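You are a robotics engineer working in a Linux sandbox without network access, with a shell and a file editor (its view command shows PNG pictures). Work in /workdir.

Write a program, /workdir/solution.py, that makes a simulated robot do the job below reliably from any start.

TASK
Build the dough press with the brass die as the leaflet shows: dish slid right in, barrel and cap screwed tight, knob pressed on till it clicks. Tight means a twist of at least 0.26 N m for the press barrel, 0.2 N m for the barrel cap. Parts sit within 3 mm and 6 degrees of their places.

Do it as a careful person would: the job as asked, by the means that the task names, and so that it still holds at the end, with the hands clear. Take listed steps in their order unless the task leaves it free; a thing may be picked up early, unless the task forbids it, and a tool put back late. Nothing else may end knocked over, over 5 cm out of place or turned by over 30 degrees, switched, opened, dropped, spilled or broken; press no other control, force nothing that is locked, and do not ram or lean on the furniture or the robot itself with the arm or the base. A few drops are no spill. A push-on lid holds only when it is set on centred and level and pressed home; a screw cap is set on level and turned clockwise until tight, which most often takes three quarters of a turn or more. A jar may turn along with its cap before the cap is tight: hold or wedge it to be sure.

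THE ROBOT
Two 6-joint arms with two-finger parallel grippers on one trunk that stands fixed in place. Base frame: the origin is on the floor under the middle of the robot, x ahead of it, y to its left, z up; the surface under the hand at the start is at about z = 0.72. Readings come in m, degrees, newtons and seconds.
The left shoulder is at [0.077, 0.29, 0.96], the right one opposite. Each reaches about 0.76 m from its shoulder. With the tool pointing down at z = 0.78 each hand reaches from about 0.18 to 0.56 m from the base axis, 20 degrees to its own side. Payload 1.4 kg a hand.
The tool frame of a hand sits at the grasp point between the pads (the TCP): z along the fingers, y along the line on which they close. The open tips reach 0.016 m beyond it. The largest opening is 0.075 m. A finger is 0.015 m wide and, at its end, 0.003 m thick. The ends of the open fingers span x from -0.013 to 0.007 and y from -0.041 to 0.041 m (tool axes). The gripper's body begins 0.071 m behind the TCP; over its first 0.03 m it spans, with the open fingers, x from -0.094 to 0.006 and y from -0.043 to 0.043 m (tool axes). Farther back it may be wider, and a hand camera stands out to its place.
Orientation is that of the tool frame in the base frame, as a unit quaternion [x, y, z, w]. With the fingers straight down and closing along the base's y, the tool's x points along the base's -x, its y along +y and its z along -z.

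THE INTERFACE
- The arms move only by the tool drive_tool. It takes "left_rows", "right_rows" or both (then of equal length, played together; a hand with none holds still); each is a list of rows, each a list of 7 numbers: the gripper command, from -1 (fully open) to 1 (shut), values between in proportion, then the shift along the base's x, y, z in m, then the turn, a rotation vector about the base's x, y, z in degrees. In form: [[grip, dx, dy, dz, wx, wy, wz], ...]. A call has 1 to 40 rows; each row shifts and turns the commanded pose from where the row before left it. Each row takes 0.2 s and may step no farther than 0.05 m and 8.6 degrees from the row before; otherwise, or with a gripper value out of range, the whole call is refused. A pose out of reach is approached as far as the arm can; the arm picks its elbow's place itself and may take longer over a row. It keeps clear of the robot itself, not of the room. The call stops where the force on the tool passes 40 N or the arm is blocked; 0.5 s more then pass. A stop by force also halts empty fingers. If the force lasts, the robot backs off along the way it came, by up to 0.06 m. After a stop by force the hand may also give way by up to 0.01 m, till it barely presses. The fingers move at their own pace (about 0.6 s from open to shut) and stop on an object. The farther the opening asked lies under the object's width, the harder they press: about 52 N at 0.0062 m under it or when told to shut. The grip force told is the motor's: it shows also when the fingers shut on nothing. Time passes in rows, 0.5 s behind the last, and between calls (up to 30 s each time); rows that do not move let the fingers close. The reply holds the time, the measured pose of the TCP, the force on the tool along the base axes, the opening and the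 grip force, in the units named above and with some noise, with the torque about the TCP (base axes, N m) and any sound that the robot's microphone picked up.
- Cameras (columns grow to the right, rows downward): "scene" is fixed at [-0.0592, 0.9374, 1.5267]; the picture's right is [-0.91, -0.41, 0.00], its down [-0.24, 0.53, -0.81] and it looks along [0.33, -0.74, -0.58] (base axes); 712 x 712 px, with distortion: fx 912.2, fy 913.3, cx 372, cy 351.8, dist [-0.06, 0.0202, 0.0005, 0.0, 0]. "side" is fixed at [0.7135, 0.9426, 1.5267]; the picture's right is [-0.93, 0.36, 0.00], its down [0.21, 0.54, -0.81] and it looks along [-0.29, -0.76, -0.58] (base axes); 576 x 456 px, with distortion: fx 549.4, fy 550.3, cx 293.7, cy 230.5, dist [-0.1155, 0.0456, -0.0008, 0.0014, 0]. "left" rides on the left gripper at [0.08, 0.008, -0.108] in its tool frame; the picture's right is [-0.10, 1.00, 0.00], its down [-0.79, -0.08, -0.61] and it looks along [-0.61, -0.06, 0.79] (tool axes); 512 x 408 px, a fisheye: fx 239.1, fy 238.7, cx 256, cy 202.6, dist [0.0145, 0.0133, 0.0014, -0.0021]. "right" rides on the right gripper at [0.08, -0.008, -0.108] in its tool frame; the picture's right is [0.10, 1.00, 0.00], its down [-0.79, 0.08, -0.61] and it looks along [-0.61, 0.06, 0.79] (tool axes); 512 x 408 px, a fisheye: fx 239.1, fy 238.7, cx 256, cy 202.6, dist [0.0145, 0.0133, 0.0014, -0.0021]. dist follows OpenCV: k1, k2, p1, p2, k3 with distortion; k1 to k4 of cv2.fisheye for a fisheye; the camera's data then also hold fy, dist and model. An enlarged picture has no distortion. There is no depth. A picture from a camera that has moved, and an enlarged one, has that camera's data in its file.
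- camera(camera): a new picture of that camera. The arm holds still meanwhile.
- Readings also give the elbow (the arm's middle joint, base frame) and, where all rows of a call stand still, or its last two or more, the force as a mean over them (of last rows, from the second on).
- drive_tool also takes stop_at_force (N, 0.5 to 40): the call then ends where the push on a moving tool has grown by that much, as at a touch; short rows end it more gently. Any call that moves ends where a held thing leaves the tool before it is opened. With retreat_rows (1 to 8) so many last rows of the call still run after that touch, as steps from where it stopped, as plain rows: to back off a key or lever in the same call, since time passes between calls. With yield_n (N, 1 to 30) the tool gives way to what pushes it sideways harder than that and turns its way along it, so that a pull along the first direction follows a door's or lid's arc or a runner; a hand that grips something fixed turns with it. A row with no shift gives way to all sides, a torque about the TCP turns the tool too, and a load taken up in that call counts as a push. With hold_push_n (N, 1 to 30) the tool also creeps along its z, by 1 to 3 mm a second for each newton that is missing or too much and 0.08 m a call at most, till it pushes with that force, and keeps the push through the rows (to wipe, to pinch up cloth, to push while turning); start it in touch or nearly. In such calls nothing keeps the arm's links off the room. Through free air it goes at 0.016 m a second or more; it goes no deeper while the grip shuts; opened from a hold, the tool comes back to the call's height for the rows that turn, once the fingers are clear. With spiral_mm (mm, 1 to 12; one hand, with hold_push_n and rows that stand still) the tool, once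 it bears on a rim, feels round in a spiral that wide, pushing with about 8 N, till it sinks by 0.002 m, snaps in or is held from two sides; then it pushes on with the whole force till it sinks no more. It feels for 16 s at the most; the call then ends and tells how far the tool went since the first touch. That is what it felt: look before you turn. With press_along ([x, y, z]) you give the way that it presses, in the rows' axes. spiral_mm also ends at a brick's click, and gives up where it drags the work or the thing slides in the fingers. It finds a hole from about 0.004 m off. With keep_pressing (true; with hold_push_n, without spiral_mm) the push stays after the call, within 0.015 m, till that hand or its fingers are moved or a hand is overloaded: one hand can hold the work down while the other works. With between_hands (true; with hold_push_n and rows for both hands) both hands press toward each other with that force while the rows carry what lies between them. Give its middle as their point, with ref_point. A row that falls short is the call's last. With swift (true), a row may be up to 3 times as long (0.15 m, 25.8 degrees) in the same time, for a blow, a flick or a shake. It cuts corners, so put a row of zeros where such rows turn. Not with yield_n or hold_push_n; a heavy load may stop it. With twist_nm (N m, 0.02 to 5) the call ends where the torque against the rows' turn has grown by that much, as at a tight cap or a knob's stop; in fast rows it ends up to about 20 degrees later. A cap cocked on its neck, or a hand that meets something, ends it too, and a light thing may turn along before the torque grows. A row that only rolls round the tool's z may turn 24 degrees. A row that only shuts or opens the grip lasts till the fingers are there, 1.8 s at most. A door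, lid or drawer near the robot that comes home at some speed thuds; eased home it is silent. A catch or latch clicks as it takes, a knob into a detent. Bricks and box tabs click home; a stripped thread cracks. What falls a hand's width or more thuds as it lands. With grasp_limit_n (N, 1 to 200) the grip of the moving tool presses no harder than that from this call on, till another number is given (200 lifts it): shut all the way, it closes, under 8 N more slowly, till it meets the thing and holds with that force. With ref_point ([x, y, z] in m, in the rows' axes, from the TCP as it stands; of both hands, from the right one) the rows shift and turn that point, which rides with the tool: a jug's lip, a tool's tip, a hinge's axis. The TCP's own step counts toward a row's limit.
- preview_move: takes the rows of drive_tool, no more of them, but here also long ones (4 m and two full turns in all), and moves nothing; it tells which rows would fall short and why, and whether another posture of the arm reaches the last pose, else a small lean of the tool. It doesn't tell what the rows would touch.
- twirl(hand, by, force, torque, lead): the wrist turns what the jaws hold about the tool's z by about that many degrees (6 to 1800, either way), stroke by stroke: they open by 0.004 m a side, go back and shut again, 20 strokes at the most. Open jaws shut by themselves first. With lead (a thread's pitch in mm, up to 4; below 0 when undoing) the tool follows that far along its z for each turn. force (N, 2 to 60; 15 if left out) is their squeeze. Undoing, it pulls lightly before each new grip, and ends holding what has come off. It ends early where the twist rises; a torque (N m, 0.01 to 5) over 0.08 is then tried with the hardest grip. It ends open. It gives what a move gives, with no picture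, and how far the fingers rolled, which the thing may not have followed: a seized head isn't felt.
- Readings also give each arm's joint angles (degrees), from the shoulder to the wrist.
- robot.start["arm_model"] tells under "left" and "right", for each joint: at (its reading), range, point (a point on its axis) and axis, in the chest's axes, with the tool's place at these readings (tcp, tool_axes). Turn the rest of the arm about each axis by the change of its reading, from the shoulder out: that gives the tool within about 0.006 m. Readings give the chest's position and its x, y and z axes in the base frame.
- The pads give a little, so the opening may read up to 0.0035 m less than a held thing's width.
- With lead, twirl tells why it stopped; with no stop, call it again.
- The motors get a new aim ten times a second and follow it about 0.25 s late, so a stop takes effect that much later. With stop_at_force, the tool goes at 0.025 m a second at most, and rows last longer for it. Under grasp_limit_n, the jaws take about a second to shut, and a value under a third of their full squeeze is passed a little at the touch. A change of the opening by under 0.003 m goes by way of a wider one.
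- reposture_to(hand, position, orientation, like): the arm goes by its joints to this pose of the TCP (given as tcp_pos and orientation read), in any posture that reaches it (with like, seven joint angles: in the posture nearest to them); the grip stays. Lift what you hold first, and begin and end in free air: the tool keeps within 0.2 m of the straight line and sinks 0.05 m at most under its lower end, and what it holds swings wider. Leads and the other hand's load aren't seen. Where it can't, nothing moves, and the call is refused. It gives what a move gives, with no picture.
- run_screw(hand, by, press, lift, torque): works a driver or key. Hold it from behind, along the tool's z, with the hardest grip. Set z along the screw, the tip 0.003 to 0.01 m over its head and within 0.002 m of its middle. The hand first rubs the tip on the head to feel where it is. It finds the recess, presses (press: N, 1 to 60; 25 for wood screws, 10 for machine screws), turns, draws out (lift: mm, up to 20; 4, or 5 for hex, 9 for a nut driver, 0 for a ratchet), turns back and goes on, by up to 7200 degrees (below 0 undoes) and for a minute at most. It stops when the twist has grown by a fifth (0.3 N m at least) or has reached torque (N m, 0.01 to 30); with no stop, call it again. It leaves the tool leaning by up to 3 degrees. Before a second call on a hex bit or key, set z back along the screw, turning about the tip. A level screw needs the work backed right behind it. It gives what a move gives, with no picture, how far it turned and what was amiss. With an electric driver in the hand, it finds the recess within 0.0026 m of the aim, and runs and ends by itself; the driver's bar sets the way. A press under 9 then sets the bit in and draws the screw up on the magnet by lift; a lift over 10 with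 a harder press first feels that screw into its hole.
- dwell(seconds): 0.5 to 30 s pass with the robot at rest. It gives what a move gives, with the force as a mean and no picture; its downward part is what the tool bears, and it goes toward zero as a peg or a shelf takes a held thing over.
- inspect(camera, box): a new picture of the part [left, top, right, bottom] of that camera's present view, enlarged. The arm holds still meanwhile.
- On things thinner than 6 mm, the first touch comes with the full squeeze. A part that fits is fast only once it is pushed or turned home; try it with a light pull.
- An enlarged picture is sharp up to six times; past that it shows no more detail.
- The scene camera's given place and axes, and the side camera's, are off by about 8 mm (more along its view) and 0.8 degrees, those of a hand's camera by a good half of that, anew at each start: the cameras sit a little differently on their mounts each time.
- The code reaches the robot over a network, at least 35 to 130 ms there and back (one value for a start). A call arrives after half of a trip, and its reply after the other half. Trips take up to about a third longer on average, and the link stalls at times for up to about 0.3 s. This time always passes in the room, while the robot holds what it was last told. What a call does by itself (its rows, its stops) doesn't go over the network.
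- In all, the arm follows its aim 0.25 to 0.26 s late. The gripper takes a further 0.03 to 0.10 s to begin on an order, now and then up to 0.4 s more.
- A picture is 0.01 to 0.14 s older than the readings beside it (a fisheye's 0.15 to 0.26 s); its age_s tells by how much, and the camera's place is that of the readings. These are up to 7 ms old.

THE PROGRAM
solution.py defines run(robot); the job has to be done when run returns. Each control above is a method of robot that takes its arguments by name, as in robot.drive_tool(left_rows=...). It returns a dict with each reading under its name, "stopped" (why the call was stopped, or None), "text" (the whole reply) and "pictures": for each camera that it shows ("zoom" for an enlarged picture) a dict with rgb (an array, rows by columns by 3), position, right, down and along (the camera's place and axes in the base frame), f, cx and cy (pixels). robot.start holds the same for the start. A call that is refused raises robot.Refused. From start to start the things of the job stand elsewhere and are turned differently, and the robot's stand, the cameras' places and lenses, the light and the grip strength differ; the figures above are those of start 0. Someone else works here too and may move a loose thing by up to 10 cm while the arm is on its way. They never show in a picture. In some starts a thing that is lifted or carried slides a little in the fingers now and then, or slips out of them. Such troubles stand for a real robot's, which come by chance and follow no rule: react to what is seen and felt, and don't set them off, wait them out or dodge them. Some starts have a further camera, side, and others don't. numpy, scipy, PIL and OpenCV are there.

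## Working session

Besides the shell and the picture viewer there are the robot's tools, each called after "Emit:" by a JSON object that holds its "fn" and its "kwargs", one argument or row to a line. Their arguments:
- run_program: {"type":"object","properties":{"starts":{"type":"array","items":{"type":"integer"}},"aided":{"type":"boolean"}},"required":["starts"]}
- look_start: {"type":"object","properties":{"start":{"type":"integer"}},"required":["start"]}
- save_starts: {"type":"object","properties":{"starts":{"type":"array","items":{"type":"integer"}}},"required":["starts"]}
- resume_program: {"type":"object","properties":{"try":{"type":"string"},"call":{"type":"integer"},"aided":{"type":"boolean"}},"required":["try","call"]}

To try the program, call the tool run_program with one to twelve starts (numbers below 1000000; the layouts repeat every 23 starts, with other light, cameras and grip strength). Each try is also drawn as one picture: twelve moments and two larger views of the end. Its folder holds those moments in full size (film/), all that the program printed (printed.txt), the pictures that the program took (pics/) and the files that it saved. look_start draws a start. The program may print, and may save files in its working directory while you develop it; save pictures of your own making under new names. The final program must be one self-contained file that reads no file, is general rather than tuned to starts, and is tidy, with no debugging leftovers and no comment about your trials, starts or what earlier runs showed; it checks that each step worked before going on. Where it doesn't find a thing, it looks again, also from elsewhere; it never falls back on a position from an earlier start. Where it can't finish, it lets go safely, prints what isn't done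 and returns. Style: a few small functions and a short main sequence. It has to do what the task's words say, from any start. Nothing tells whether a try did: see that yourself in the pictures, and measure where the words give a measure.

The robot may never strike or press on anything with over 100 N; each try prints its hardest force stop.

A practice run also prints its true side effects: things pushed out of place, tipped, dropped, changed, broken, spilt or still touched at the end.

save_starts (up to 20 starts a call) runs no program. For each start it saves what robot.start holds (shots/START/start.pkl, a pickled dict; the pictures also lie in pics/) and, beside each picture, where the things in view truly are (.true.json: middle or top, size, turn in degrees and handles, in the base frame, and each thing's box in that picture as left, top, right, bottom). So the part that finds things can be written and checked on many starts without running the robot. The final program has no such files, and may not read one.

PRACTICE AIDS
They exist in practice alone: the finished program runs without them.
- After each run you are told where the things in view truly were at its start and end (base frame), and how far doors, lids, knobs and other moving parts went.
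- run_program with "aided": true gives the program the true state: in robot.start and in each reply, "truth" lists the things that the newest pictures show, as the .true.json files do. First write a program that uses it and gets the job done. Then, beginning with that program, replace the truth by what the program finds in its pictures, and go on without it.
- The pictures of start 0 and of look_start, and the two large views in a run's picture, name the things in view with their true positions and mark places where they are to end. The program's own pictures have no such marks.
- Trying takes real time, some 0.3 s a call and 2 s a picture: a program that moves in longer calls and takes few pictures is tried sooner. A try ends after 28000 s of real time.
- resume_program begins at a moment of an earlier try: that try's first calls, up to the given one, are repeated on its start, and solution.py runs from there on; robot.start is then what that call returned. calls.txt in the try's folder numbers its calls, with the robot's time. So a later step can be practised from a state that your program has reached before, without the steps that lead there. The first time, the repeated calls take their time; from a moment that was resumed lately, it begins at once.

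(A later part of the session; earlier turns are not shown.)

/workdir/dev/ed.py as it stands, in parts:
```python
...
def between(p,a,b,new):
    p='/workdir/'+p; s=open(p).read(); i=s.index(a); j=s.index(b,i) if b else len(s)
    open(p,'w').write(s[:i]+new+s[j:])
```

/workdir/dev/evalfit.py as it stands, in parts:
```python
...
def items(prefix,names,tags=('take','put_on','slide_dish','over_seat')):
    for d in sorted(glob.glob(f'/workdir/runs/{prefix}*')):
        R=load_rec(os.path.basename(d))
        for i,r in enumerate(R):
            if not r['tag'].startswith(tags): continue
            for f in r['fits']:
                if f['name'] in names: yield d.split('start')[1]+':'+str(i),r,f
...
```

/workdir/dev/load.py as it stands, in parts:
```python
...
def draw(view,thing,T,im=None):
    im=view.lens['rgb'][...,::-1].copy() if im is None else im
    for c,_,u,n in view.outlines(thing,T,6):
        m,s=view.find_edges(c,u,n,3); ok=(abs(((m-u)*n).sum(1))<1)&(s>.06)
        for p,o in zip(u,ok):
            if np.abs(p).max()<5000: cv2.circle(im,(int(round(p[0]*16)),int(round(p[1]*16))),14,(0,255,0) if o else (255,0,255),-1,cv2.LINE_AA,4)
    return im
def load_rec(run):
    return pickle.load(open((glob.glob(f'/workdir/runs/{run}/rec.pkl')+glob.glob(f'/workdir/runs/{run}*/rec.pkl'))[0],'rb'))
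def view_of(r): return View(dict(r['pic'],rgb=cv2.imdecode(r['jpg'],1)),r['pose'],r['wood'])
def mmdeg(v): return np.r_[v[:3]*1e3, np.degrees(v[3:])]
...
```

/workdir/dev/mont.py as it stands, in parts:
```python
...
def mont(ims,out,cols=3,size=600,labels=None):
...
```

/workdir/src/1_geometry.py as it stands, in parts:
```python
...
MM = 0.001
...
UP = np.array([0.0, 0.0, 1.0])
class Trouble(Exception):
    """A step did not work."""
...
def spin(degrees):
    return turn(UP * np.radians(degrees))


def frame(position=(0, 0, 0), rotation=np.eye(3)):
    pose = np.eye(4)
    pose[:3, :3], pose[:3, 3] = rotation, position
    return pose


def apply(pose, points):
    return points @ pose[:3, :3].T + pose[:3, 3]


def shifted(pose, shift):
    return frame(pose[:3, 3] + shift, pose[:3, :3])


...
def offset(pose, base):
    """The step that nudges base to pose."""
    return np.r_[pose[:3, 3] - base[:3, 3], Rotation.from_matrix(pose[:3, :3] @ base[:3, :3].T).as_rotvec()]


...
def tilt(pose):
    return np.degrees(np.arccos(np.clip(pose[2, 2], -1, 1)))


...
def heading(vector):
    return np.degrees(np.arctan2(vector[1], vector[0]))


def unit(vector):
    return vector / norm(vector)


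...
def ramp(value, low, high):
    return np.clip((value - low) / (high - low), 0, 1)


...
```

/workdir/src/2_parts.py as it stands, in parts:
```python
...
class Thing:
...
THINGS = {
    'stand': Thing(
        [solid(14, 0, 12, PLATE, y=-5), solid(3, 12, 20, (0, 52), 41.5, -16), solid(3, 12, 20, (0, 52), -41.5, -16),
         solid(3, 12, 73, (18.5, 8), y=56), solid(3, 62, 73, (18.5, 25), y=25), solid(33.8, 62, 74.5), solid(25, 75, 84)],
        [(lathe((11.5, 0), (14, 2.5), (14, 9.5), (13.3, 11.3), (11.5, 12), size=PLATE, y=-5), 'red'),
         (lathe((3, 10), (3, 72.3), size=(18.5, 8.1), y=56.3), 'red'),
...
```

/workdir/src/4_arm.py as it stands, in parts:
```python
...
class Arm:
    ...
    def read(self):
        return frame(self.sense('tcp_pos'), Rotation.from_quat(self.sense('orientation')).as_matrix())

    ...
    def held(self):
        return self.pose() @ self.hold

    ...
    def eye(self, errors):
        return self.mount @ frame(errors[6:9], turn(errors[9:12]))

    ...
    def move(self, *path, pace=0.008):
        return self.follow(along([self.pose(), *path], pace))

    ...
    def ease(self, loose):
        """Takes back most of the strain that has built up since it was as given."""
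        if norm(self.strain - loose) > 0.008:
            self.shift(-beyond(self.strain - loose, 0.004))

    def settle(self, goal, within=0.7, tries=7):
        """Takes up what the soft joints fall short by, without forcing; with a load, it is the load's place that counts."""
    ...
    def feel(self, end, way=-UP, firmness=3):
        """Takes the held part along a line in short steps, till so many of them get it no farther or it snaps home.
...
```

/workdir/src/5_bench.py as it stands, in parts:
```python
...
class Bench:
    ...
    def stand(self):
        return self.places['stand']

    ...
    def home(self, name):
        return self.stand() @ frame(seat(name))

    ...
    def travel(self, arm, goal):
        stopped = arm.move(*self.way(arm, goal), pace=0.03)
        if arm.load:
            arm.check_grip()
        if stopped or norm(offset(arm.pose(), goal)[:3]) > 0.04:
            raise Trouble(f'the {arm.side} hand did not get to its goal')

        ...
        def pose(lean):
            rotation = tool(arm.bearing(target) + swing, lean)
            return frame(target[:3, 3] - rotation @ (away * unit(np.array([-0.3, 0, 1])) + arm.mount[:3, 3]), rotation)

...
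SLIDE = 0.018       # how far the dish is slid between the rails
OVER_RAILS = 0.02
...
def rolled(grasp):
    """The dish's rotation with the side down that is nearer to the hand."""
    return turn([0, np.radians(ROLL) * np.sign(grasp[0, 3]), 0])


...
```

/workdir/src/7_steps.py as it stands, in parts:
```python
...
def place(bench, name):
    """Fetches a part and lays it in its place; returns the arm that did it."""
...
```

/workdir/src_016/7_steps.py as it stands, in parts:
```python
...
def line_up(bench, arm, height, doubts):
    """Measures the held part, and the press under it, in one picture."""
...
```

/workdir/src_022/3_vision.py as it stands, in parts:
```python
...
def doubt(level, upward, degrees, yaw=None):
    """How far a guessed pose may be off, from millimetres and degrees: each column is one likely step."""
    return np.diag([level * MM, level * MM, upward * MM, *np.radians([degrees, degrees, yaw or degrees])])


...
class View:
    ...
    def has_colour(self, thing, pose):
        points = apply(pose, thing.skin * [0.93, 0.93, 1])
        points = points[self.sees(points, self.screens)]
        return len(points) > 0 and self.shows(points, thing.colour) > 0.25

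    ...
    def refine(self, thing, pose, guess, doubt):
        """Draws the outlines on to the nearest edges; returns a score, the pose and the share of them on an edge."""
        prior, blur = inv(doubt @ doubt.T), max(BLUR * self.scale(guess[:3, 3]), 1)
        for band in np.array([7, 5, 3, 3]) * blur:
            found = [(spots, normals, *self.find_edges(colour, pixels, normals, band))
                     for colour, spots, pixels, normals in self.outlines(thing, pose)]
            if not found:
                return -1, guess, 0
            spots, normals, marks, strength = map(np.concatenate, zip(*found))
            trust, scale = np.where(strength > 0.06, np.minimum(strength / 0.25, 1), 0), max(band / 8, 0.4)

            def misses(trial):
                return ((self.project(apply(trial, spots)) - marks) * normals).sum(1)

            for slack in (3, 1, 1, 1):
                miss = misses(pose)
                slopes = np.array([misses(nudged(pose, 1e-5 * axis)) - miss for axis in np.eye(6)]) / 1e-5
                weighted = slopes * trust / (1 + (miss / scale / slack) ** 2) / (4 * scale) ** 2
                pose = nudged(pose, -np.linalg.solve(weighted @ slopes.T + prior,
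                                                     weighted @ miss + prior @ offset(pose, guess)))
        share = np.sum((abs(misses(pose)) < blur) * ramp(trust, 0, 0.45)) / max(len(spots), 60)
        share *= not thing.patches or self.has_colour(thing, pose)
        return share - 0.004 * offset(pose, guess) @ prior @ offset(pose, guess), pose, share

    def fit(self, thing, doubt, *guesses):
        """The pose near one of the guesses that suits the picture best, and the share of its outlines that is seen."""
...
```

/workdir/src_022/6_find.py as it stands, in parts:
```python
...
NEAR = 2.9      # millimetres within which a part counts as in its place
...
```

View /workdir/runs/023_start47/film.png

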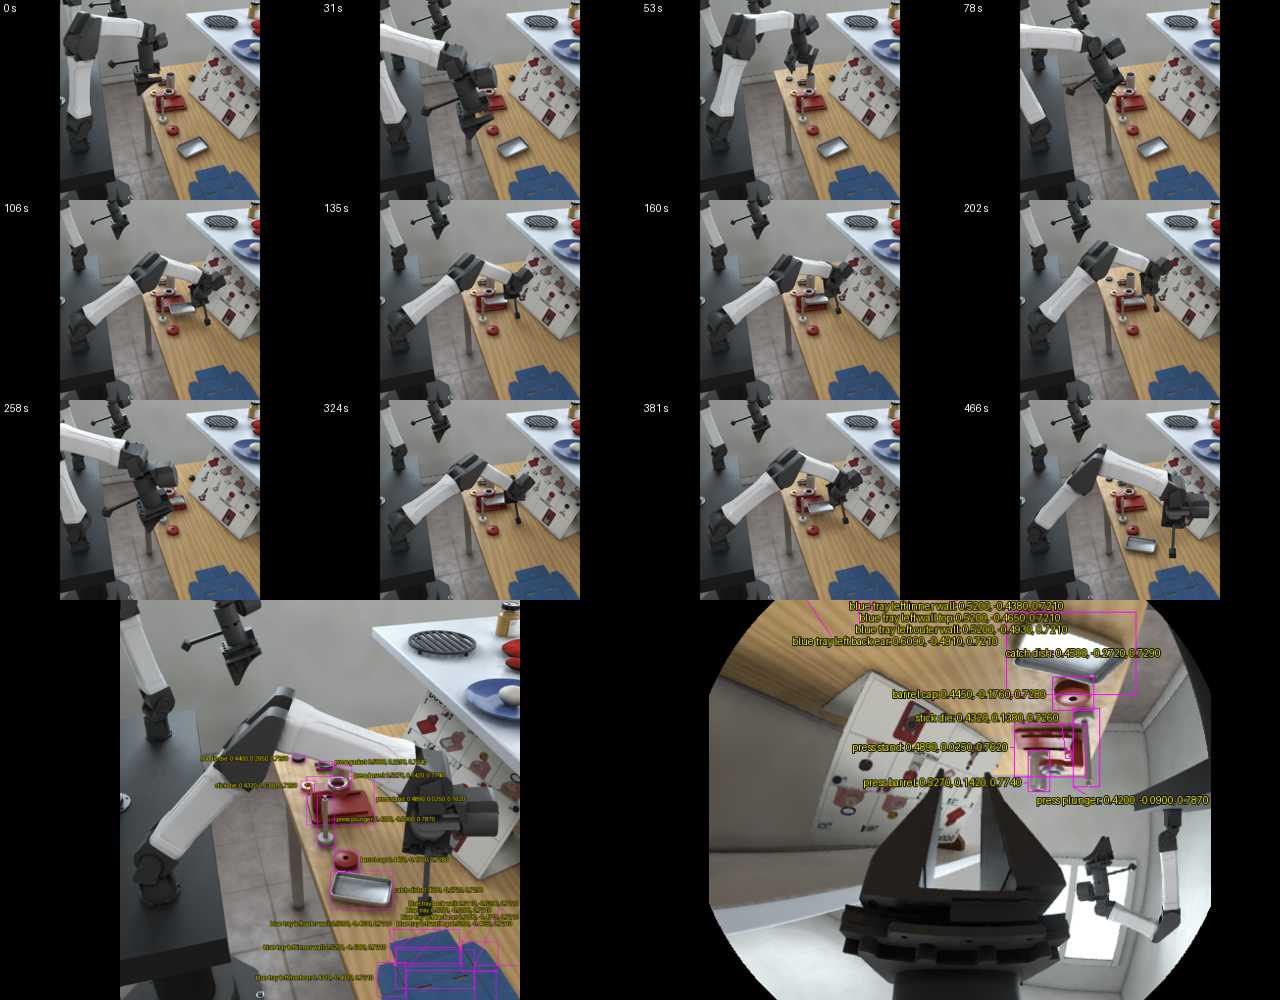

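```bash
cd /workdir && cat dev/one.py | head -30; cat dev/mont.py
```

```text
# one.py out cols size RUNPREFIX k:i:j ...  draws single fits
exec(open('/workdir/dev/load.py').read())
ims=[];lab=[];C={}
for a in sys.argv[5:]:
    k,i,j=a.split(':'); R=C.get(k) or load_rec(f'{sys.argv[4]}_start{k}'); C[k]=R; r=R[int(i)]; f=r['fits'][int(j)]
    v=view_of(r); v.clear=np.unpackbits(f['clear'])[:v.clear.size].reshape(v.clear.shape).astype(np.float32); v.screens=f.get('screens',[])
    ims.append(draw(v,THINGS.get(f['name']) or Thing(*f['thing']),f['out'][0])); lab.append(f"{a} {f['name']} {f['out'][1]:.2f}")
mont(ims,sys.argv[1],int(sys.argv[2]),int(sys.argv[3]),lab)
import sys,cv2,numpy as np
def mont(ims,out,cols=3,size=600,labels=None):
    t=[]
    for i,im in enumerate(ims):
        h,w=im.shape[:2]; s=size/max(h,w)
        im=cv2.resize(im,None,fx=s,fy=s,interpolation=cv2.INTER_AREA if s<1 else cv2.INTER_CUBIC)
        c=np.zeros((size,size,3),np.uint8); c[:im.shape[0],:im.shape[1]]=im[:size,:size]
        if labels: cv2.putText(c,str(labels[i]),(4,16),0,0.5,(0,255,255),1)
        t.append(c)
    while len(t)%cols: t.append(np.zeros_like(t[0]))
    cv2.imwrite(out,np.vstack([np.hstack(t[i:i+cols]) for i in range(0,len(t),cols)]))
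if __name__=='__main__':
    out,cols,size=sys.argv[1],int(sys.argv[2]),int(sys.argv[3]); fs=sys.argv[4:]
    mont([cv2.imread(f) for f in fs],out,cols,size,['/'.join(f.split('/')[-3:]) for f in fs])
```

```bash
cd /workdir && python3 dev/one.py /tmp/a.png 3 480 023 47:32:0 47:33:0 47:34:0 47:35:0 47:36:0 47:37:0
```

```text
(no output)
```

View /tmp/a.png

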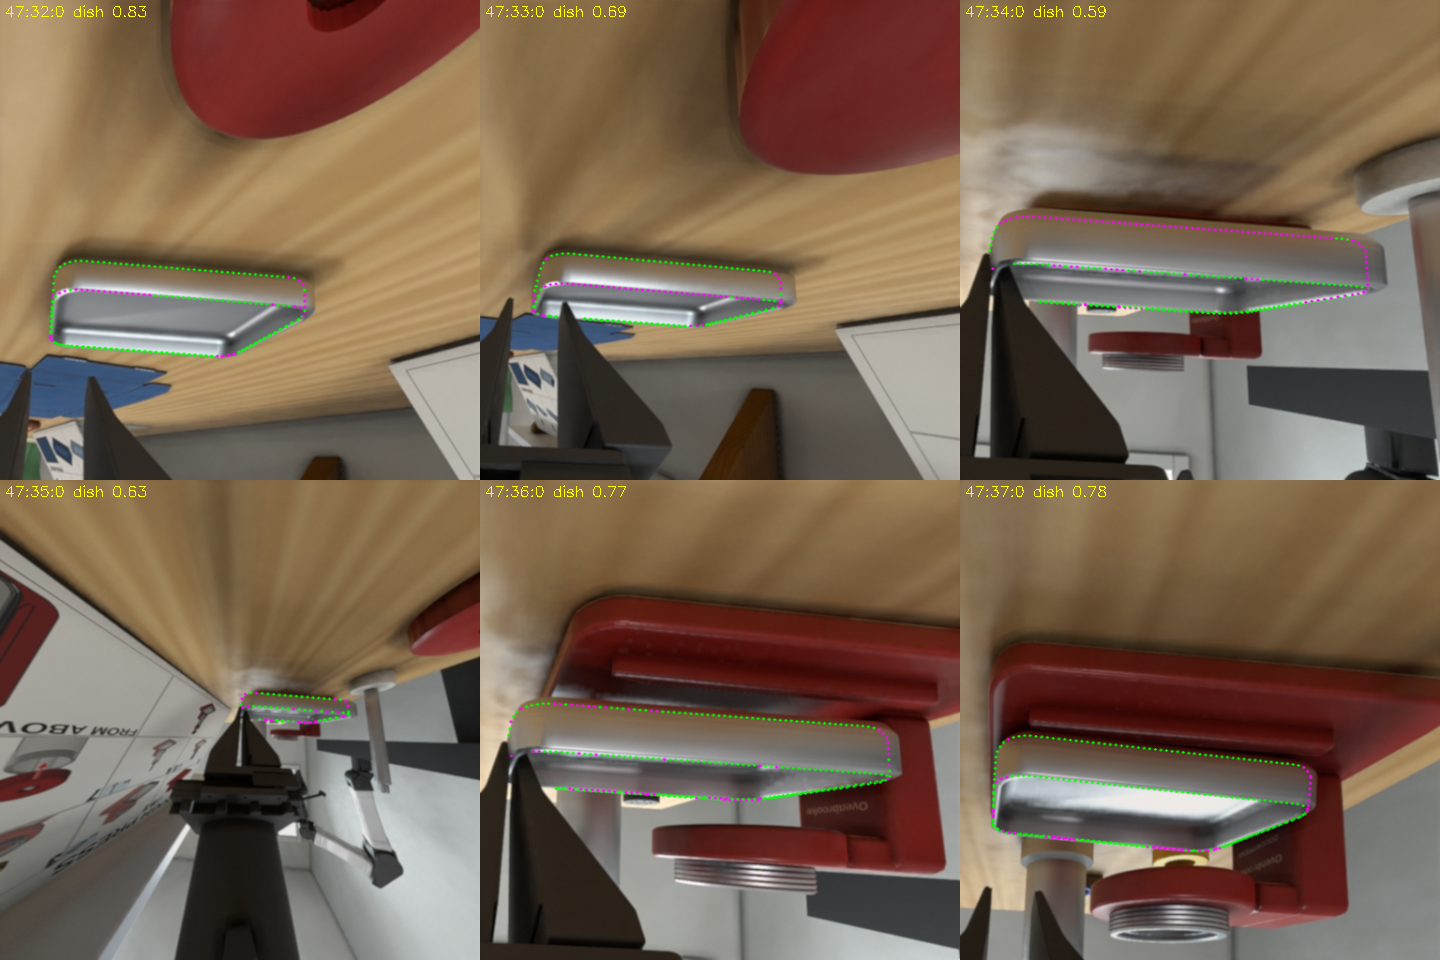

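```bash
cd /workdir && cat dev/vtest.py | head -40; cat > /tmp/t1.py <<'E'
exec(open('/workdir/dev/load.py').read())
R=load_rec('023_start47')
for i in range(32,54):
    r=R[i]; f=r['fits'][0]
    if f['name']!='dish': continue
    v=view_of(r); v.clear=np.unpackbits(f['clear'])[:v.clear.size].reshape(v.clear.shape).astype(np.float32); v.screens=f['screens']
    T=f['out'][0]; th=THINGS['dish']; s0=v.refine(th,T,f['guess'],f['doubt'])
    ray=T[:3,3]+UP*.008-v.pose[:3,3]; s=f'{i} {v.rgb.shape[0]} f{v.lens["f"]:.0f} d{norm(ray)*1e3:.0f} base {s0[0]:.2f} |'
    for k in (-.09,-.06,-.03,.03,.06):
        sc,P,sh=v.refine(th,shifted(T,ray*k),f['guess'],f['doubt']); s+=f' {sc:.2f}({sh:.2f},{(P-T)[:3,3]@unit(ray)*1e3:.0f})'
    print(s)
print(R[32]['truth']['dish'])
E
python3 /tmp/t1.py
```

```text
# vtest.py PREFIX : refits the recorded fits; shares of true and false ones per part, and depth errors
exec(open('/workdir/dev/evalfit.py').read().split("if __name__")[0])
from collections import defaultdict
def run_test(pre,names,every=1):
    S=defaultdict(list); n=0
    for d in sorted(glob.glob(f'/workdir/runs/{pre}*')):
        for i,r in enumerate(load_rec(os.path.basename(d))):
            T=r['truth']
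            for j,f in enumerate(r['fits']):
                name=f['name']
                if name not in names: continue
                n+=1
                if n%every: continue
                v,th=setup(r,f); kind=r['tag'][:4]; key=d.split('start')[1]+f':{i}:{j}'
                if name=='tips': S[name,kind,True].append((v.fit(th,f['doubt'],*f['guesses'])[1],f['out'][1],key)); continue
                p,s=v.fit(th,f['doubt'],*f['guesses']); t=T.get('stand' if name=='press' else name)
                true=bool(t) and norm(np.array(t['centre'][:2])-p[:2,3])<.03 and (name=='press' or abs(t['foot_top_z'][0]-p[2,3])<.02) and t['tilt']<30
                S[name,kind if true else 'all',true].append((s,f['out'][1],key))
    for (name,kind,true),rows in sorted(S.items()):
        rows.sort(reverse=not true); a=np.array([x[:2] for x in rows])
        print(name,kind,true,len(rows),'new %.2f old %.2f'%tuple(a.mean(0)),' '.join(f'{k}={s*100:.0f}/{o*100:.0f}' for s,o,k in rows[:4]),flush=True)
if __name__=='__main__': run_test(sys.argv[1],sys.argv[2].split(','),int(sys.argv[3]) if len(sys.argv)>3 else 1)
32 512 f345 d207 base 0.77 | 0.63(0.63,-5) 0.71(0.72,-0) 0.83(0.84,-0) 0.83(0.85,3) 0.83(0.85,3)
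33 512 f294 d184 base 0.67 | 0.63(0.64,-3) 0.63(0.64,-3) 0.69(0.69,-0) 0.67(0.68,2) 0.67(0.68,2)
34 512 f407 d169 base 0.58 | 0.60(0.63,-1) 0.54(0.57,-2) 0.61(0.64,-1) 0.54(0.56,1) 0.50(0.51,2)
35 512 f119 d172 base 0.67 | 0.67(0.68,-0) 0.67(0.67,-0) 0.67(0.67,-0) 0.67(0.68,-0) 0.67(0.68,-0)
36 512 f403 d166 base 0.69 | 0.69(0.72,-0) 0.69(0.72,-0) 0.69(0.73,-0) 0.70(0.74,-0) 0.72(0.75,-0)
37 512 f390 d191 base 0.71 | 0.51(0.54,-4) 0.73(0.76,-1) 0.74(0.76,-1) 0.64(0.66,2) 0.69(0.71,2)
38 512 f723 d247 base 0.72 | 0.26(0.30,-7) 0.41(0.46,-3) 0.77(0.82,1) 0.66(0.70,0) 0.74(0.77,0)
39 512 f358 d200 base 0.53 | 0.48(0.52,-8) 0.50(0.53,-4) 0.52(0.55,-2) 0.53(0.56,-0) 0.52(0.56,2)
40 512 f298 d162 base 0.57 | 0.50(0.54,-3) 0.54(0.57,-0) 0.58(0.61,0) 0.57(0.60,0) 0.56(0.59,1)
41 512 f698 d239 base 0.77 | 0.25(0.30,-5) 0.39(0.44,-2) 0.78(0.81,0) 0.67(0.71,0) 0.55(0.58,6)
42 512 f354 d213 base 0.77 | 0.56(0.56,-2) 0.70(0.71,-3) 0.77(0.78,-0) 0.70(0.70,0) 0.70(0.71,0)
43 512 f294 d194 base 0.43 | 0.31(0.32,-11) 0.33(0.35,-9) 0.45(0.47,-4) 0.45(0.48,-2) 0.48(0.50,-2)
44 512 f718 d248 base 0.70 | 0.29(0.33,-9) 0.61(0.67,-5) 0.67(0.72,-2) 0.61(0.64,-1) 0.75(0.76,-0)
45 512 f350 d209 base 0.58 | 0.48(0.52,-12) 0.41(0.43,-11) 0.45(0.46,-6) 0.53(0.53,1) 0.48(0.49,6)
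46 512 f295 d181 base 0.51 | 0.46(0.48,-12) 0.50(0.51,-8) 0.50(0.51,-8) 0.54(0.54,2) 0.54(0.55,3)
47 512 f410 d169 base 0.62 | 0.57(0.60,-1) 0.63(0.64,-0) 0.64(0.66,-0) 0.58(0.59,1) 0.61(0.62,3)
48 512 f401 d169 base 0.63 | 0.59(0.61,-3) 0.58(0.60,-4) 0.61(0.63,-3) 0.62(0.62,-1) 0.54(0.55,2)
49 512 f332 d221 base 0.77 | 0.64(0.65,-6) 0.69(0.73,-2) 0.75(0.78,-0) 0.75(0.78,2) 0.76(0.79,2)
50 512 f296 d181 base 0.67 | 0.67(0.69,-2) 0.69(0.71,-2) 0.67(0.68,-0) 0.68(0.69,-0) 0.66(0.67,1)
51 512 f403 d165 base 0.69 | 0.68(0.74,-0) 0.70(0.77,-0) 0.70(0.76,-0) 0.58(0.63,1) 0.57(0.61,2)
52 512 f371 d165 base 0.68 | 0.72(0.72,-0) 0.69(0.69,0) 0.68(0.68,0) 0.68(0.68,0) 0.82(0.83,2)
53 512 f337 d225 base 0.36 | 0.23(0.25,-13) 0.36(0.41,1) 0.36(0.40,0) 0.38(0.42,1) 0.38(0.42,0)
{'name': 'catch dish', 'centre': [0.495, -0.3, 0.729], 'size': [0.075, 0.125, 0.018], 'yaw': -77.0, 'tilt': 0, 'foot_top_z': [0.72, 0.738], 'call': 53, 'held': False}
```

```bash
cd /workdir && cat > /tmp/t2.py <<'E'
exec(open('/workdir/dev/load.py').read())
R=load_rec('023_start47'); ims=[]
for i in (32,33,34,36,37,47,48,51,52):
    r=R[i]; f=r['fits'][0]
    v=view_of(r); v.clear=np.unpackbits(f['clear'])[:v.clear.size].reshape(v.clear.shape).astype(np.float32); v.screens=f['screens']
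    T=f['out'][0]; th=THINGS['dish']; t=r['truth']['dish']
    P,sh=v.fit(th,doubt(8,5,2,4),T); P,sh=v.fit(th,doubt(8,5,2,4),P)
    print(i,'old %.2f'%f['out'][1],'new %.2f'%sh,mmdeg(offset(P,T)).round(1),'yaw %.1f -> %.1f true'%(heading(T[:3,0]),heading(P[:3,0])),t['yaw'],'tilt %.1f %.1f'%(tilt(T),tilt(P)),t['tilt'],(P[:3,3]*1e3).round(),t['centre'],t['foot_top_z'])
    ims.append(draw(v,th,P))
mont(ims,'/tmp/a.png',3,440)
E
python3 /tmp/t2.py
```

```text
32 old 0.83 new 0.83 [ 3.2 -2.6 -1.5 -0.8 -0.1 -0.5] yaw -75.7 -> -76.2 true -77.0 tilt 0.5 1.3 0 [ 499. -311.  717.] [0.495, -0.3, 0.729] [0.72, 0.738]
33 old 0.69 new 0.79 [ 3.9 -3.  -1.2 -0.9 -0.5  0.4] yaw -76.1 -> -75.7 true -77.0 tilt 0.5 1.5 0 [ 502. -314.  719.] [0.495, -0.3, 0.729] [0.72, 0.738]
34 old 0.59 new 0.91 [-0.3 -6.7  0.5  0.8 -0.4 -1.8] yaw 85.6 -> 83.8 true 84.0 tilt 1.0 0.7 1 [522. -79. 757.] [0.521, -0.082, 0.765] [0.755, 0.775]
36 old 0.77 new 0.81 [ 0.3 -1.6  0.6  0.1 -0.5 -1.8] yaw 85.2 -> 83.4 true 84.0 tilt 1.7 1.8 2 [524.  15. 751.] [0.522, 0.009, 0.757] [0.746, 0.768]
37 old 0.78 new 0.80 [ 0.4 -0.9  1.   0.4 -0.9 -1.2] yaw 83.3 -> 82.0 true 82.0 tilt 6.4 5.8 6 [507.  23. 738.] [0.503, 0.02, 0.745] [0.732, 0.757]
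47 old 0.63 new 0.64 [ 0.  -1.1  0.3 -0.2 -0.1 -0.1] yaw 85.3 -> 85.3 true 85.0 tilt 4.3 4.4 6 [510. -72. 755.] [0.509, -0.067, 0.762] [0.749, 0.776]
48 old 0.66 new 0.77 [ 0.7 12.3 -0.7 -0.6  0.5  1.7] yaw 83.7 -> 85.4 true 83.0 tilt 1.6 2.2 2 [524.  36. 747.] [0.522, 0.025, 0.754] [0.744, 0.765]
51 old 0.77 new 0.87 [ 0.6 -1.7  0.5  0.  -0.5 -2. ] yaw 85.8 -> 83.8 true 84.0 tilt 0.9 1.4 2 [517. -73. 760.] [0.516, -0.075, 0.768] [0.757, 0.779]
52 old 0.70 new 0.83 [ 1.   3.1  0.5 -0.8 -0.4 -1. ] yaw 84.1 -> 83.1 true 83.0 tilt 0.5 1.2 1 [521.  30. 746.] [0.519, 0.022, 0.752] [0.742, 0.762]
```

View /tmp/a.png

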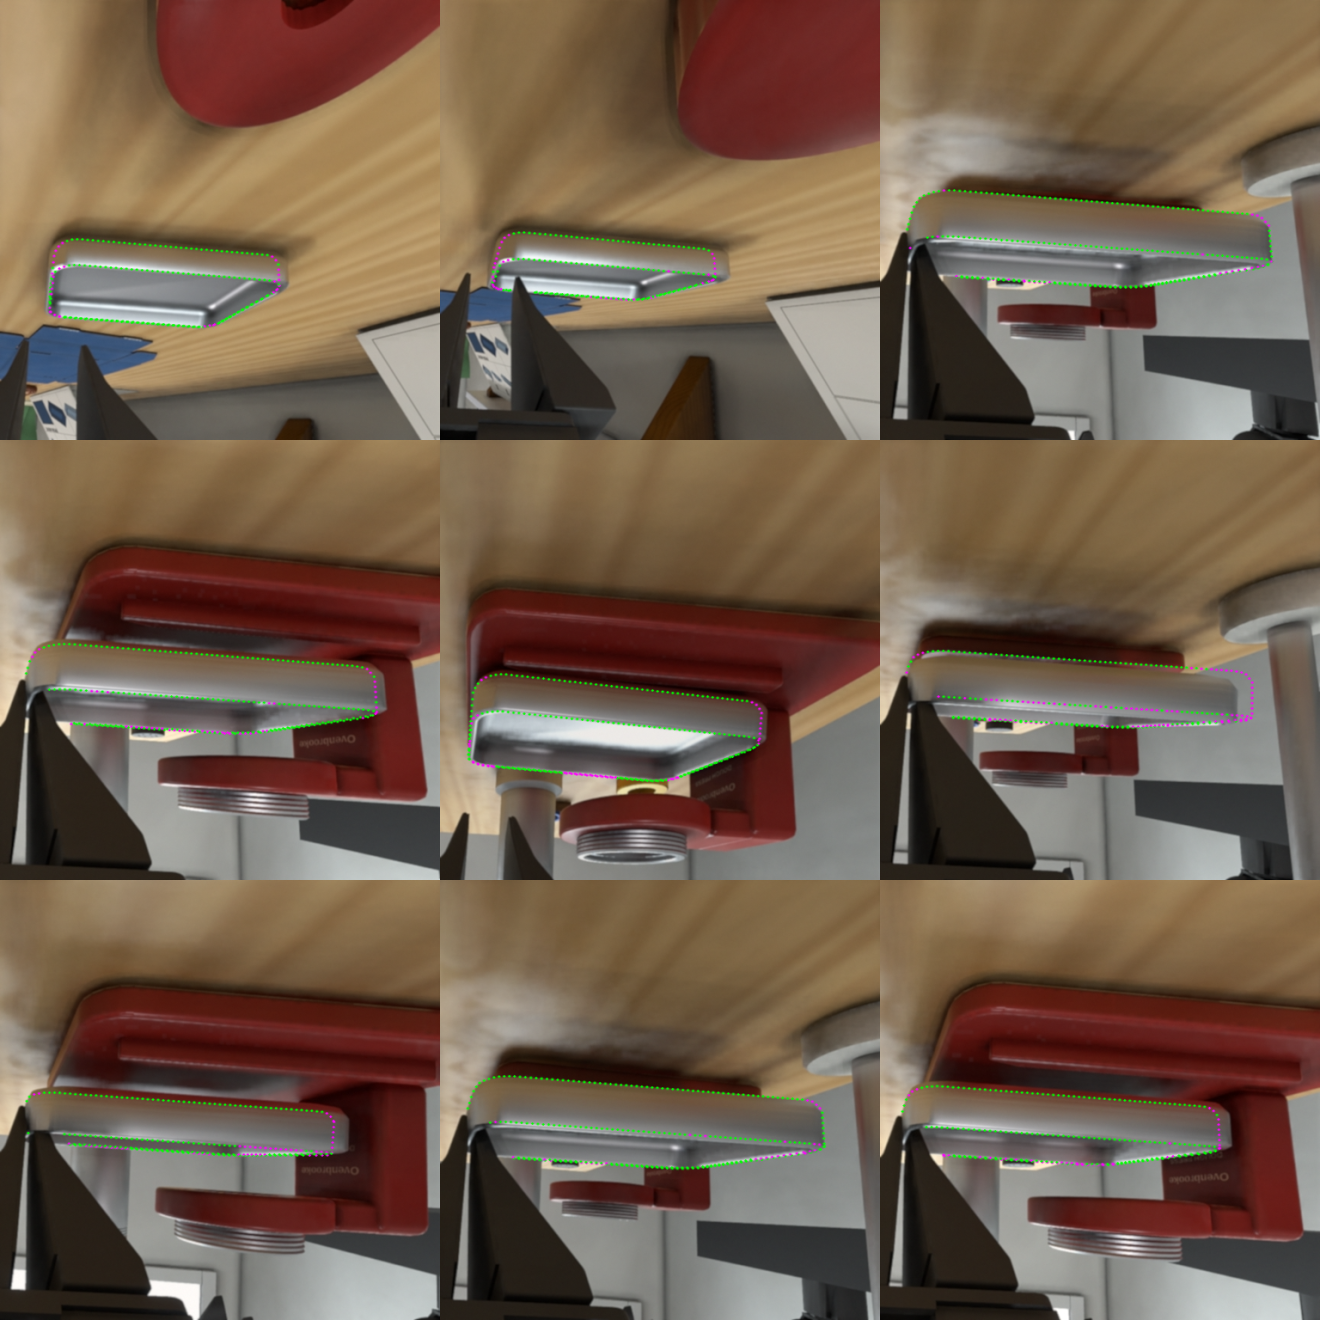

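```bash
cd /workdir && cat > dev/rel.py <<'E'
# rel.py MODS names PREFIX... : refits part+press pairs; error of the part relative to the press in the same picture
exec(open('/workdir/dev/load.py').read())
from collections import defaultdict
def setup(r,f):
    v=view_of(r); v.clear=np.unpackbits(f['clear'])[:v.clear.size].reshape(v.clear.shape).astype(np.float32); v.screens=f.get('screens',[])
    return v,THINGS.get(f['name']) or Thing(*f['thing'])
def pairs(names,prefixes):
    key='/tmp/pairs_'+'_'.join(names+prefixes)+'.pkl'
    if os.path.exists(key): return pickle.load(open(key,'rb'))
    out=[]
    for pre in prefixes:
      for d in sorted(glob.glob(f'/workdir/runs/{pre}*')):
        for i,r in enumerate(load_rec(os.path.basename(d))):
            F=r['fits']
            if len(F)>=2 and F[-1]['name']=='press' and F[-2]['name'] in names and F[-2]['name'] in r['truth'] and r['truth'][F[-2]['name']]['call']>=r['call']-1:
                out.append((d.split('start')[1]+f':{i}',r))
    pickle.dump(out,open(key,'wb')); return out
def error(r,name,P,S):
    t,s=r['truth'][name],r['truth']['stand']; st=frame([*s['centre'][:2],.72],spin(s['yaw']))@frame([0,.005,0])
    mid=apply(P,UP*THINGS[name].top*MM/2); h=S[2,3]-.72
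    f=r['fits'][-1]; h=f['guess'][2,3]-.72; h=round(min([min(x.rest,180) for x in THINGS.values()],key=lambda x:abs(x-h*1e3)))*MM
    e=(mid-t['centre'])-(S[:3,3]-UP*h-st[:3,3]); return e@st[:3,:3]*1e3
def evaluate(names,prefixes,press=False,show=6):
    E=defaultdict(list)
    for key,r in pairs(names,prefixes):
        f,g=r['fits'][-2:]; v,th=setup(r,f); P,sh=v.fit(th,f['doubt'],*f['guesses']); S=g['out'][0]
        if press: v,th=setup(r,g); S=v.fit(th,g['doubt'],*g['guesses'])[0]
        E[f['name'],r['tag'][:4]].append((key,error(r,f['name'],f['out'][0],g['out'][0]),error(r,f['name'],P,S),f['out'][1],sh))
    for k,rows in sorted(E.items()):
        o,n=(np.array([x[j] for x in rows]) for j in (1,2)); rms=lambda a:np.sqrt((a**2).mean(0)).round(1)
        w=sorted(rows,key=lambda x:-norm(x[2][:2]))[:show]
        print(*k,len(rows),'old',rms(o),'new',rms(n),'bias',n.mean(0).round(1),'share %.2f>%.2f'%tuple(np.mean([x[3:] for x in rows],0)),' '.join(f'{x[0]}={norm(x[1][:2]):.0f}>{norm(x[2][:2]):.0f}' for x in w),flush=True)
def patch_source(*pairs_):
    s=open('/workdir/src/3_vision.py').read()
    for a,b in pairs_: assert s.count(a)==1,a; s=s.replace(a,b)
    exec(s,globals())
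E
cat > /tmp/t3.py <<'E'
exec(open('/workdir/dev/rel.py').read())
p=float(sys.argv[1]); bands=sys.argv[2]
patch_source(("            trust, scale = np.where","            say = np.exp(8 * (normals @ normals.T - 1)).sum(1) ** -%f; say /= say.mean()\n            trust, scale = np.where"%p),
("weighted = slopes * trust /","weighted = slopes * say * trust /"),("[7, 5, 3, 3]",bands),
("        share = np.sum((abs(misses(pose)) < blur) * ramp(trust, 0, 0.45)) / max(len(spots), 60)\n        share *= not thing.patches or self.has_colour(thing, pose)\n        return share - 0.004",
 "        met = (abs(misses(pose)) < blur) * ramp(trust, 0, 0.45) / max(len(spots), 60)\n        met *= not thing.patches or self.has_colour(thing, pose); share = met.sum()\n        return met @ say - 0.004"))
print(p,bands); evaluate(['dish'],['020','022','023'])
E
time (python3 /tmp/t3.py 0 "[7,5,3,3]"); (python3 /tmp/t3.py 1 "[7,5,3,3]" > /tmp/o1 & python3 /tmp/t3.py 1 "[11,7,5,3,3]" > /tmp/o2; wait; cat /tmp/o1 /tmp/o2)
```

```text
0.0 [7,5,3,3]
dish over 37 old [1.5 1.7 2. ] new [1.5 1.7 2. ] bias [-0.3  0.5 -1.2] share 0.81>0.81 28:35=9>9 47:41=4>4 47:37=3>3 28:36=3>3 32:42=3>3 58:33=3>3
dish slid 69 old [2.7 1.8 3.8] new [2.7 1.8 3.8] bias [ 0.4 -0.5 -0.4] share 0.83>0.83 28:39=10>10 28:40=7>7 17:38=7>7 47:36=6>6 47:47=6>6 1:36=6>6
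1.0 [7,5,3,3]
dish over 37 old [1.5 1.7 2. ] new [1.2 1.9 1.7] bias [ 0.1  0.8 -1.1] share 0.81>0.79 28:35=9>7 1:37=2>4 4:36=2>3 47:37=3>3 28:36=3>3 39:29=1>3
dish slid 69 old [2.7 1.8 3.8] new [2.5 1.6 3.4] bias [ 0.7 -0.4 -0.2] share 0.83>0.81 28:39=10>9 28:40=7>8 47:36=6>6 1:36=6>6 53:33=5>6 63:38=5>5
1.0 [11,7,5,3,3]
dish over 37 old [1.5 1.7 2. ] new [1.2 1.7 1.4] bias [ 0.1  0.6 -0.9] share 0.81>0.79 28:35=9>7 1:37=2>4 4:36=2>3 47:37=3>3 32:42=3>3 11:52=3>3
dish slid 69 old [2.7 1.8 3.8] new [2.5 1.5 3.2] bias [ 0.7 -0.3 -0.1] share 0.83>0.80 28:39=10>9 28:40=7>8 47:36=6>6 1:36=6>6 53:33=5>6 30:34=5>5
real	0m54.401s
user	0m54.873s
sys	0m0.533s
```

```bash
cd /workdir && sed '$d' /tmp/t3.py > /tmp/t3h.py && cat > /tmp/t4.py <<'E'
exec(open('/tmp/t3h.py').read())
D=dict(pairs(['dish'],['020','022','023'])); ims=[];lab=[]
for k in sys.argv[3:]:
    r=D[k]; f,g=r['fits'][-2:]; v,th=setup(r,f); P,sh=v.fit(th,f['doubt'],*f['guesses']); im=draw(v,th,P)
    v,th=setup(r,g); S,s2=v.fit(th,g['doubt'],*g['guesses']); ims.append(draw(v,th,S,im)); lab.append(f'{k} {sh:.2f} {s2:.2f} {error(r,"dish",P,S).round(1)}')
mont(ims,'/tmp/a.png',3,520,lab)
E
python3 /tmp/t4.py 1 "[11,7,5,3,3]" 47:36 1:36 53:33 30:34 28:39 47:48
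```

```text
(no output)
```

View /tmp/a.png

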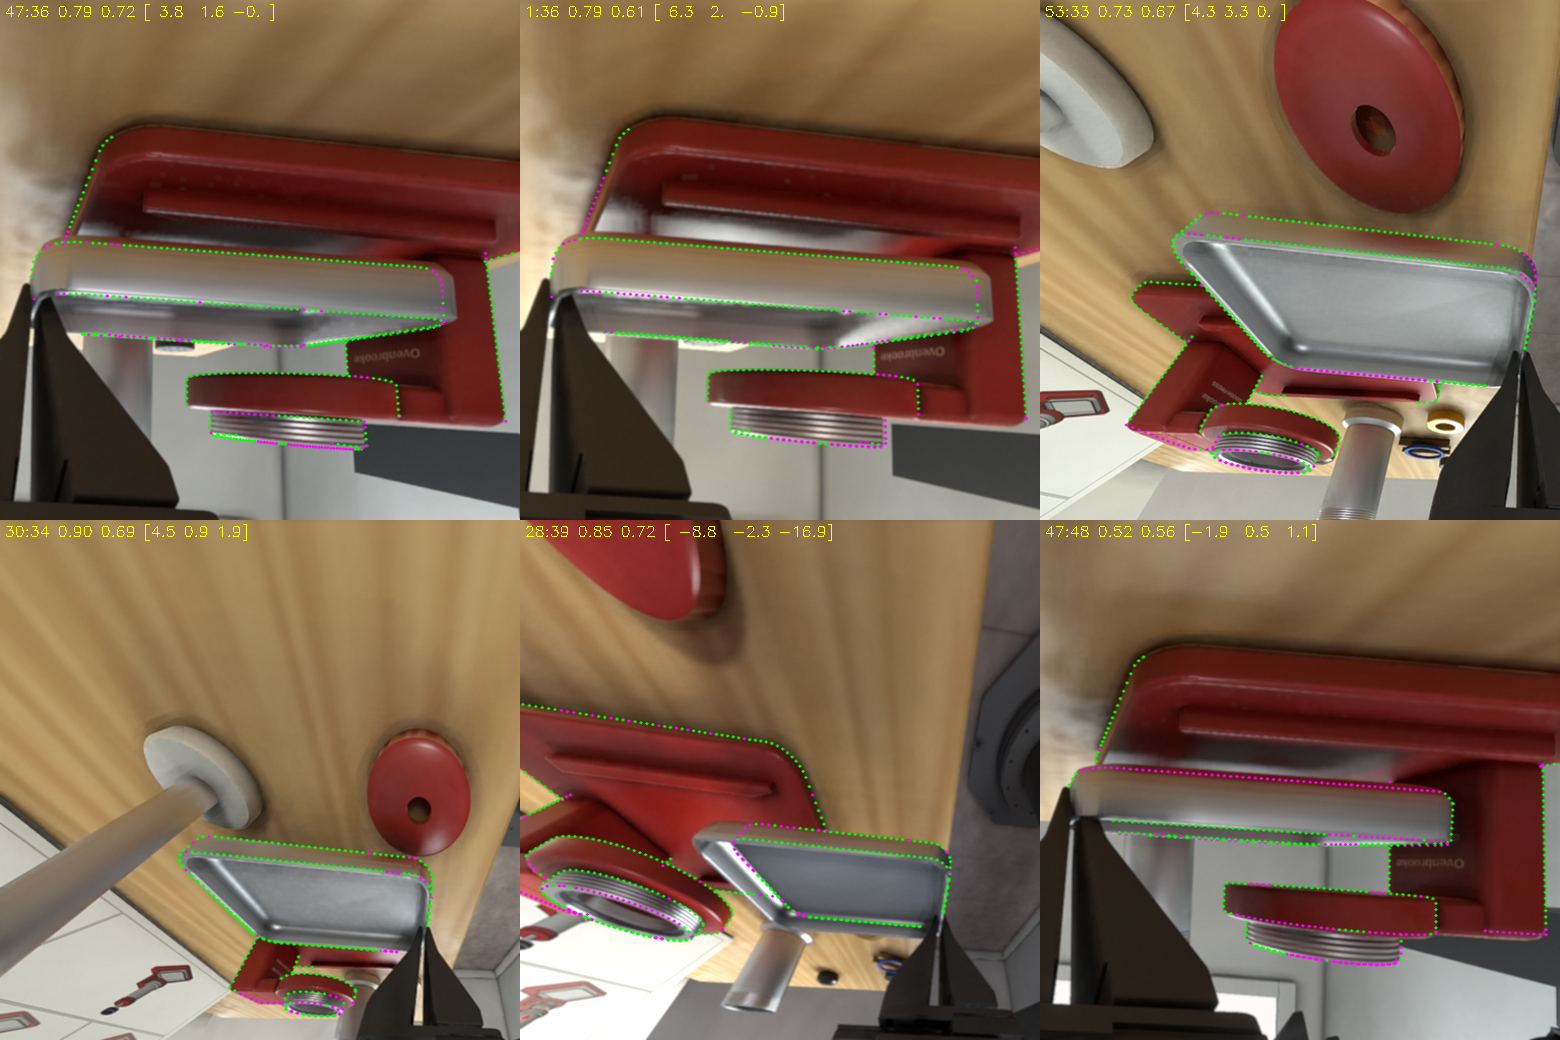

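```bash
cd /workdir && cat > /tmp/t5.py <<'E'
exec(open('/tmp/t3h.py').read())
if sys.argv[3]=='1':
    import inspect
    _setup=setup
    def setup(r,f):
        v,th=_setup(r,f)
        if f['name']=='press':
            s=[x.copy() for x in th.solids]; s[0][2]+=.001; s[0][5]-=.001; th=Thing(s,th.edges)
        return v,th
print(sys.argv[1:]); evaluate(sys.argv[4].split(','),['022','023'] if sys.argv[4]!='dish' else ['020','022','023'],True,3)
E
(python3 /tmp/t5.py 1 "[11,7,5,3,3]" 1 dish > /tmp/o1; python3 /tmp/t5.py 0.5 "[11,7,5,3,3]" 1 dish >> /tmp/o1 ) & python3 /tmp/t5.py 1 "[11,7,5,3,3]" 1 die,gasket,barrel,plunger,cap,knob > /tmp/o2; wait; cat /tmp/o1 /tmp/o2
```

```text
Still running in the background as job /tmp/bash_jobs.1000/85cf0a7df1d3 (pid 9535).
```

```bash
cat /tmp/o1 /tmp/o2
```

```text
['1', '[11,7,5,3,3]', '1', 'dish']
dish over 37 old [1.5 1.7 2. ] new [1.2 1.7 1.5] bias [ 0.1  0.5 -0.7] share 0.81>0.79 28:35=9>7 1:37=2>4 4:36=2>3
dish slid 69 old [2.7 1.8 3.8] new [2.5 1.3 3.1] bias [ 0.6 -0.1 -0.2] share 0.83>0.80 28:39=10>9 1:36=6>8 28:40=7>8
['0.5', '[11,7,5,3,3]', '1', 'dish']
dish over 37 old [1.5 1.7 2. ] new [1.5 1.7 2. ] bias [-0.   0.3 -1. ] share 0.81>0.82 28:35=9>9 1:37=2>4 47:37=3>3
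dish slid 69 old [2.7 1.8 3.8] new [2.7 1.4 3.3] bias [ 0.4 -0.3 -0.2] share 0.83>0.82 28:39=10>10 47:48=6>9 28:40=7>8
['1', '[11,7,5,3,3]', '1', 'die,gasket,barrel,plunger,cap,knob']
barrel over 63 old [0.7 0.5 1.6] new [0.7 0.5 1.6] bias [-0.2 -0.3  0.8] share 0.89>0.88 32:60=2>2 37:52=2>2 50:50=2>2
barrel put_ 44 old [0.5 0.6 1.6] new [0.5 0.7 1.6] bias [-0.2 -0.4  0.6] share 0.95>0.95 50:48=2>2 35:64=1>1 30:49=1>1
cap over 60 old [0.5 0.3 0.4] new [0.5 0.2 0.4] bias [-0.2  0.1  0.1] share 0.93>0.93 39:67=1>2 28:72=1>1 23:67=1>1
cap put_ 42 old [0.5 0.5 0.5] new [0.5 0.6 0.7] bias [-0.1 -0.2  0.3] share 0.84>0.85 30:61=0>2 63:66=2>2 37:60=1>2
die over 21 old [0.6 0.5 2.1] new [0.6 0.5 2.1] bias [-0.3 -0.1  1.4] share 0.81>0.81 26:43=1>2 63:45=2>1 56:35=1>1
die put_ 42 old [0.6 0.6 1.7] new [0.6 0.5 1.7] bias [-0.3 -0.4  0.9] share 0.94>0.94 57:39=2>2 35:54=1>1 31:41=1>1
gasket over 21 old [0.5 0.4 0.2] new [0.5 0.4 0.2] bias [-0.   0.2 -0.2] share 0.78>0.78 51:49=1>1 32:52=1>1 53:45=1>1
gasket put_ 42 old [0.4 0.4 0.4] new [0.4 0.4 0.4] bias [-0.1  0.1 -0.1] share 0.92>0.92 38:42=1>1 25:46=1>1 51:48=1>1
knob over 20 old [0.5 0.5 0.3] new [0.5 0.5 0.3] bias [-0.3 -0.1 -0.2] share 0.84>0.84 54:72=1>1 35:85=1>1 58:67=1>1
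knob put_ 41 old [0.8 0.7 0.4] new [0.9 0.8 0.4] bias [-0.7 -0.5  0. ] share 0.81>0.81 50:68=2>2 26:72=2>2 54:71=2>2
plunger over 20 old [0.6 0.8 0.7] new [1.3 1.4 1.7] bias [-0.  -0.7  1.3] share 0.84>0.84 35:73=0>5 31:60=1>3 33:52=1>3
plunger put_ 41 old [0.9 0.6 1.2] new [1.1 1.  1.7] bias [ 0.2 -0.1  1.1] share 0.88>0.88 50:55=1>7 33:50=1>2 26:58=2>2
```

```bash
cd /workdir && cat > /tmp/e3.py <<'E'
exec(open('/workdir/dev/ed.py').read())
between('src/7_steps.py','def slide_dish','def place(','''def feel_dish(bench, arm, axis, way, firmness, loose):
    """Takes the dish along one of the stand's axes as far as it goes; tells how many millimetres it is short."""
    spot = apply(inv(bench.home('dish')), arm.held()[:3, 3]) * (np.arange(3) != axis)
    short = arm.feel(apply(bench.home('dish'), spot), way * bench.stand()[:3, axis], firmness)
    arm.ease(loose)
    return short


def slide_dish(bench, arm, entry):
    """Carries the dish in under the ring, lowers it one side first, feels for the rail, and slides it to the stop."""
    def carrying(x, y, z, rotation=np.eye(3)):
        return bench.home('dish') @ frame((x, y, z), rotation) @ inv(arm.hold)

    bench.travel(arm, carrying(*entry))
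    line_up(bench, arm, doubt(6, 3, 1, 4))
    arm.settle(carrying(*entry), 2.5)
    arm.way_out, low = [carrying(0, -SLIDE, OVER_RAILS), carrying(*entry)], np.sign(inv(arm.hold)[0, 3])
    for aside in (0.011, 0.016):
        arm.move(arm.way_out[0])
        arm.settle(carrying(0, -SLIDE, 0.016), 2)
        line_up(bench, arm, doubt(2, 2, 1, 2))
        arm.settle(carrying(-low * aside, -SLIDE, 0.016, rolled(inv(arm.hold))), 1.5)
        loose = arm.strain
        feel_dish(bench, arm, 2, -1, 3, loose)
        feel_dish(bench, arm, 0, low, 4, loose)
        x, y, z = apply(inv(bench.home('dish')), arm.held()[:3, 3])
        arm.settle(carrying(x - low * MM, y, z - 0.004), 1.5, 3)
        if feel_dish(bench, arm, 2, -1, 2, loose) < 5.5:
            return any(feel_dish(bench, arm, 1, 1, firmness, loose) < NEAR for firmness in (4, 5, 6))
    raise Trouble('the dish does not go between the rails')


''')
E
cat dev/ed.py; python3 /tmp/e3.py; sed -n '/def feel_dish/,/def place/p' src/7_steps.py | tail -8
```

```text
def edit(p,*pairs):
    p='/workdir/'+p; s=open(p).read()
    for a,b in pairs:
        assert s.count(a)==1,(s.count(a),a)
        s=s.replace(a,b)
    open(p,'w').write(s)
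def between(p,a,b,new):
    p='/workdir/'+p; s=open(p).read(); i=s.index(a); j=s.index(b,i) if b else len(s)
    open(p,'w').write(s[:i]+new+s[j:])
        x, y, z = apply(inv(bench.home('dish')), arm.held()[:3, 3])
        arm.settle(carrying(x - low * MM, y, z - 0.004), 1.5, 3)
        if feel_dish(bench, arm, 2, -1, 2, loose) < 5.5:
            return any(feel_dish(bench, arm, 1, 1, firmness, loose) < NEAR for firmness in (4, 5, 6))
    raise Trouble('the dish does not go between the rails')


def place(bench, name):
```

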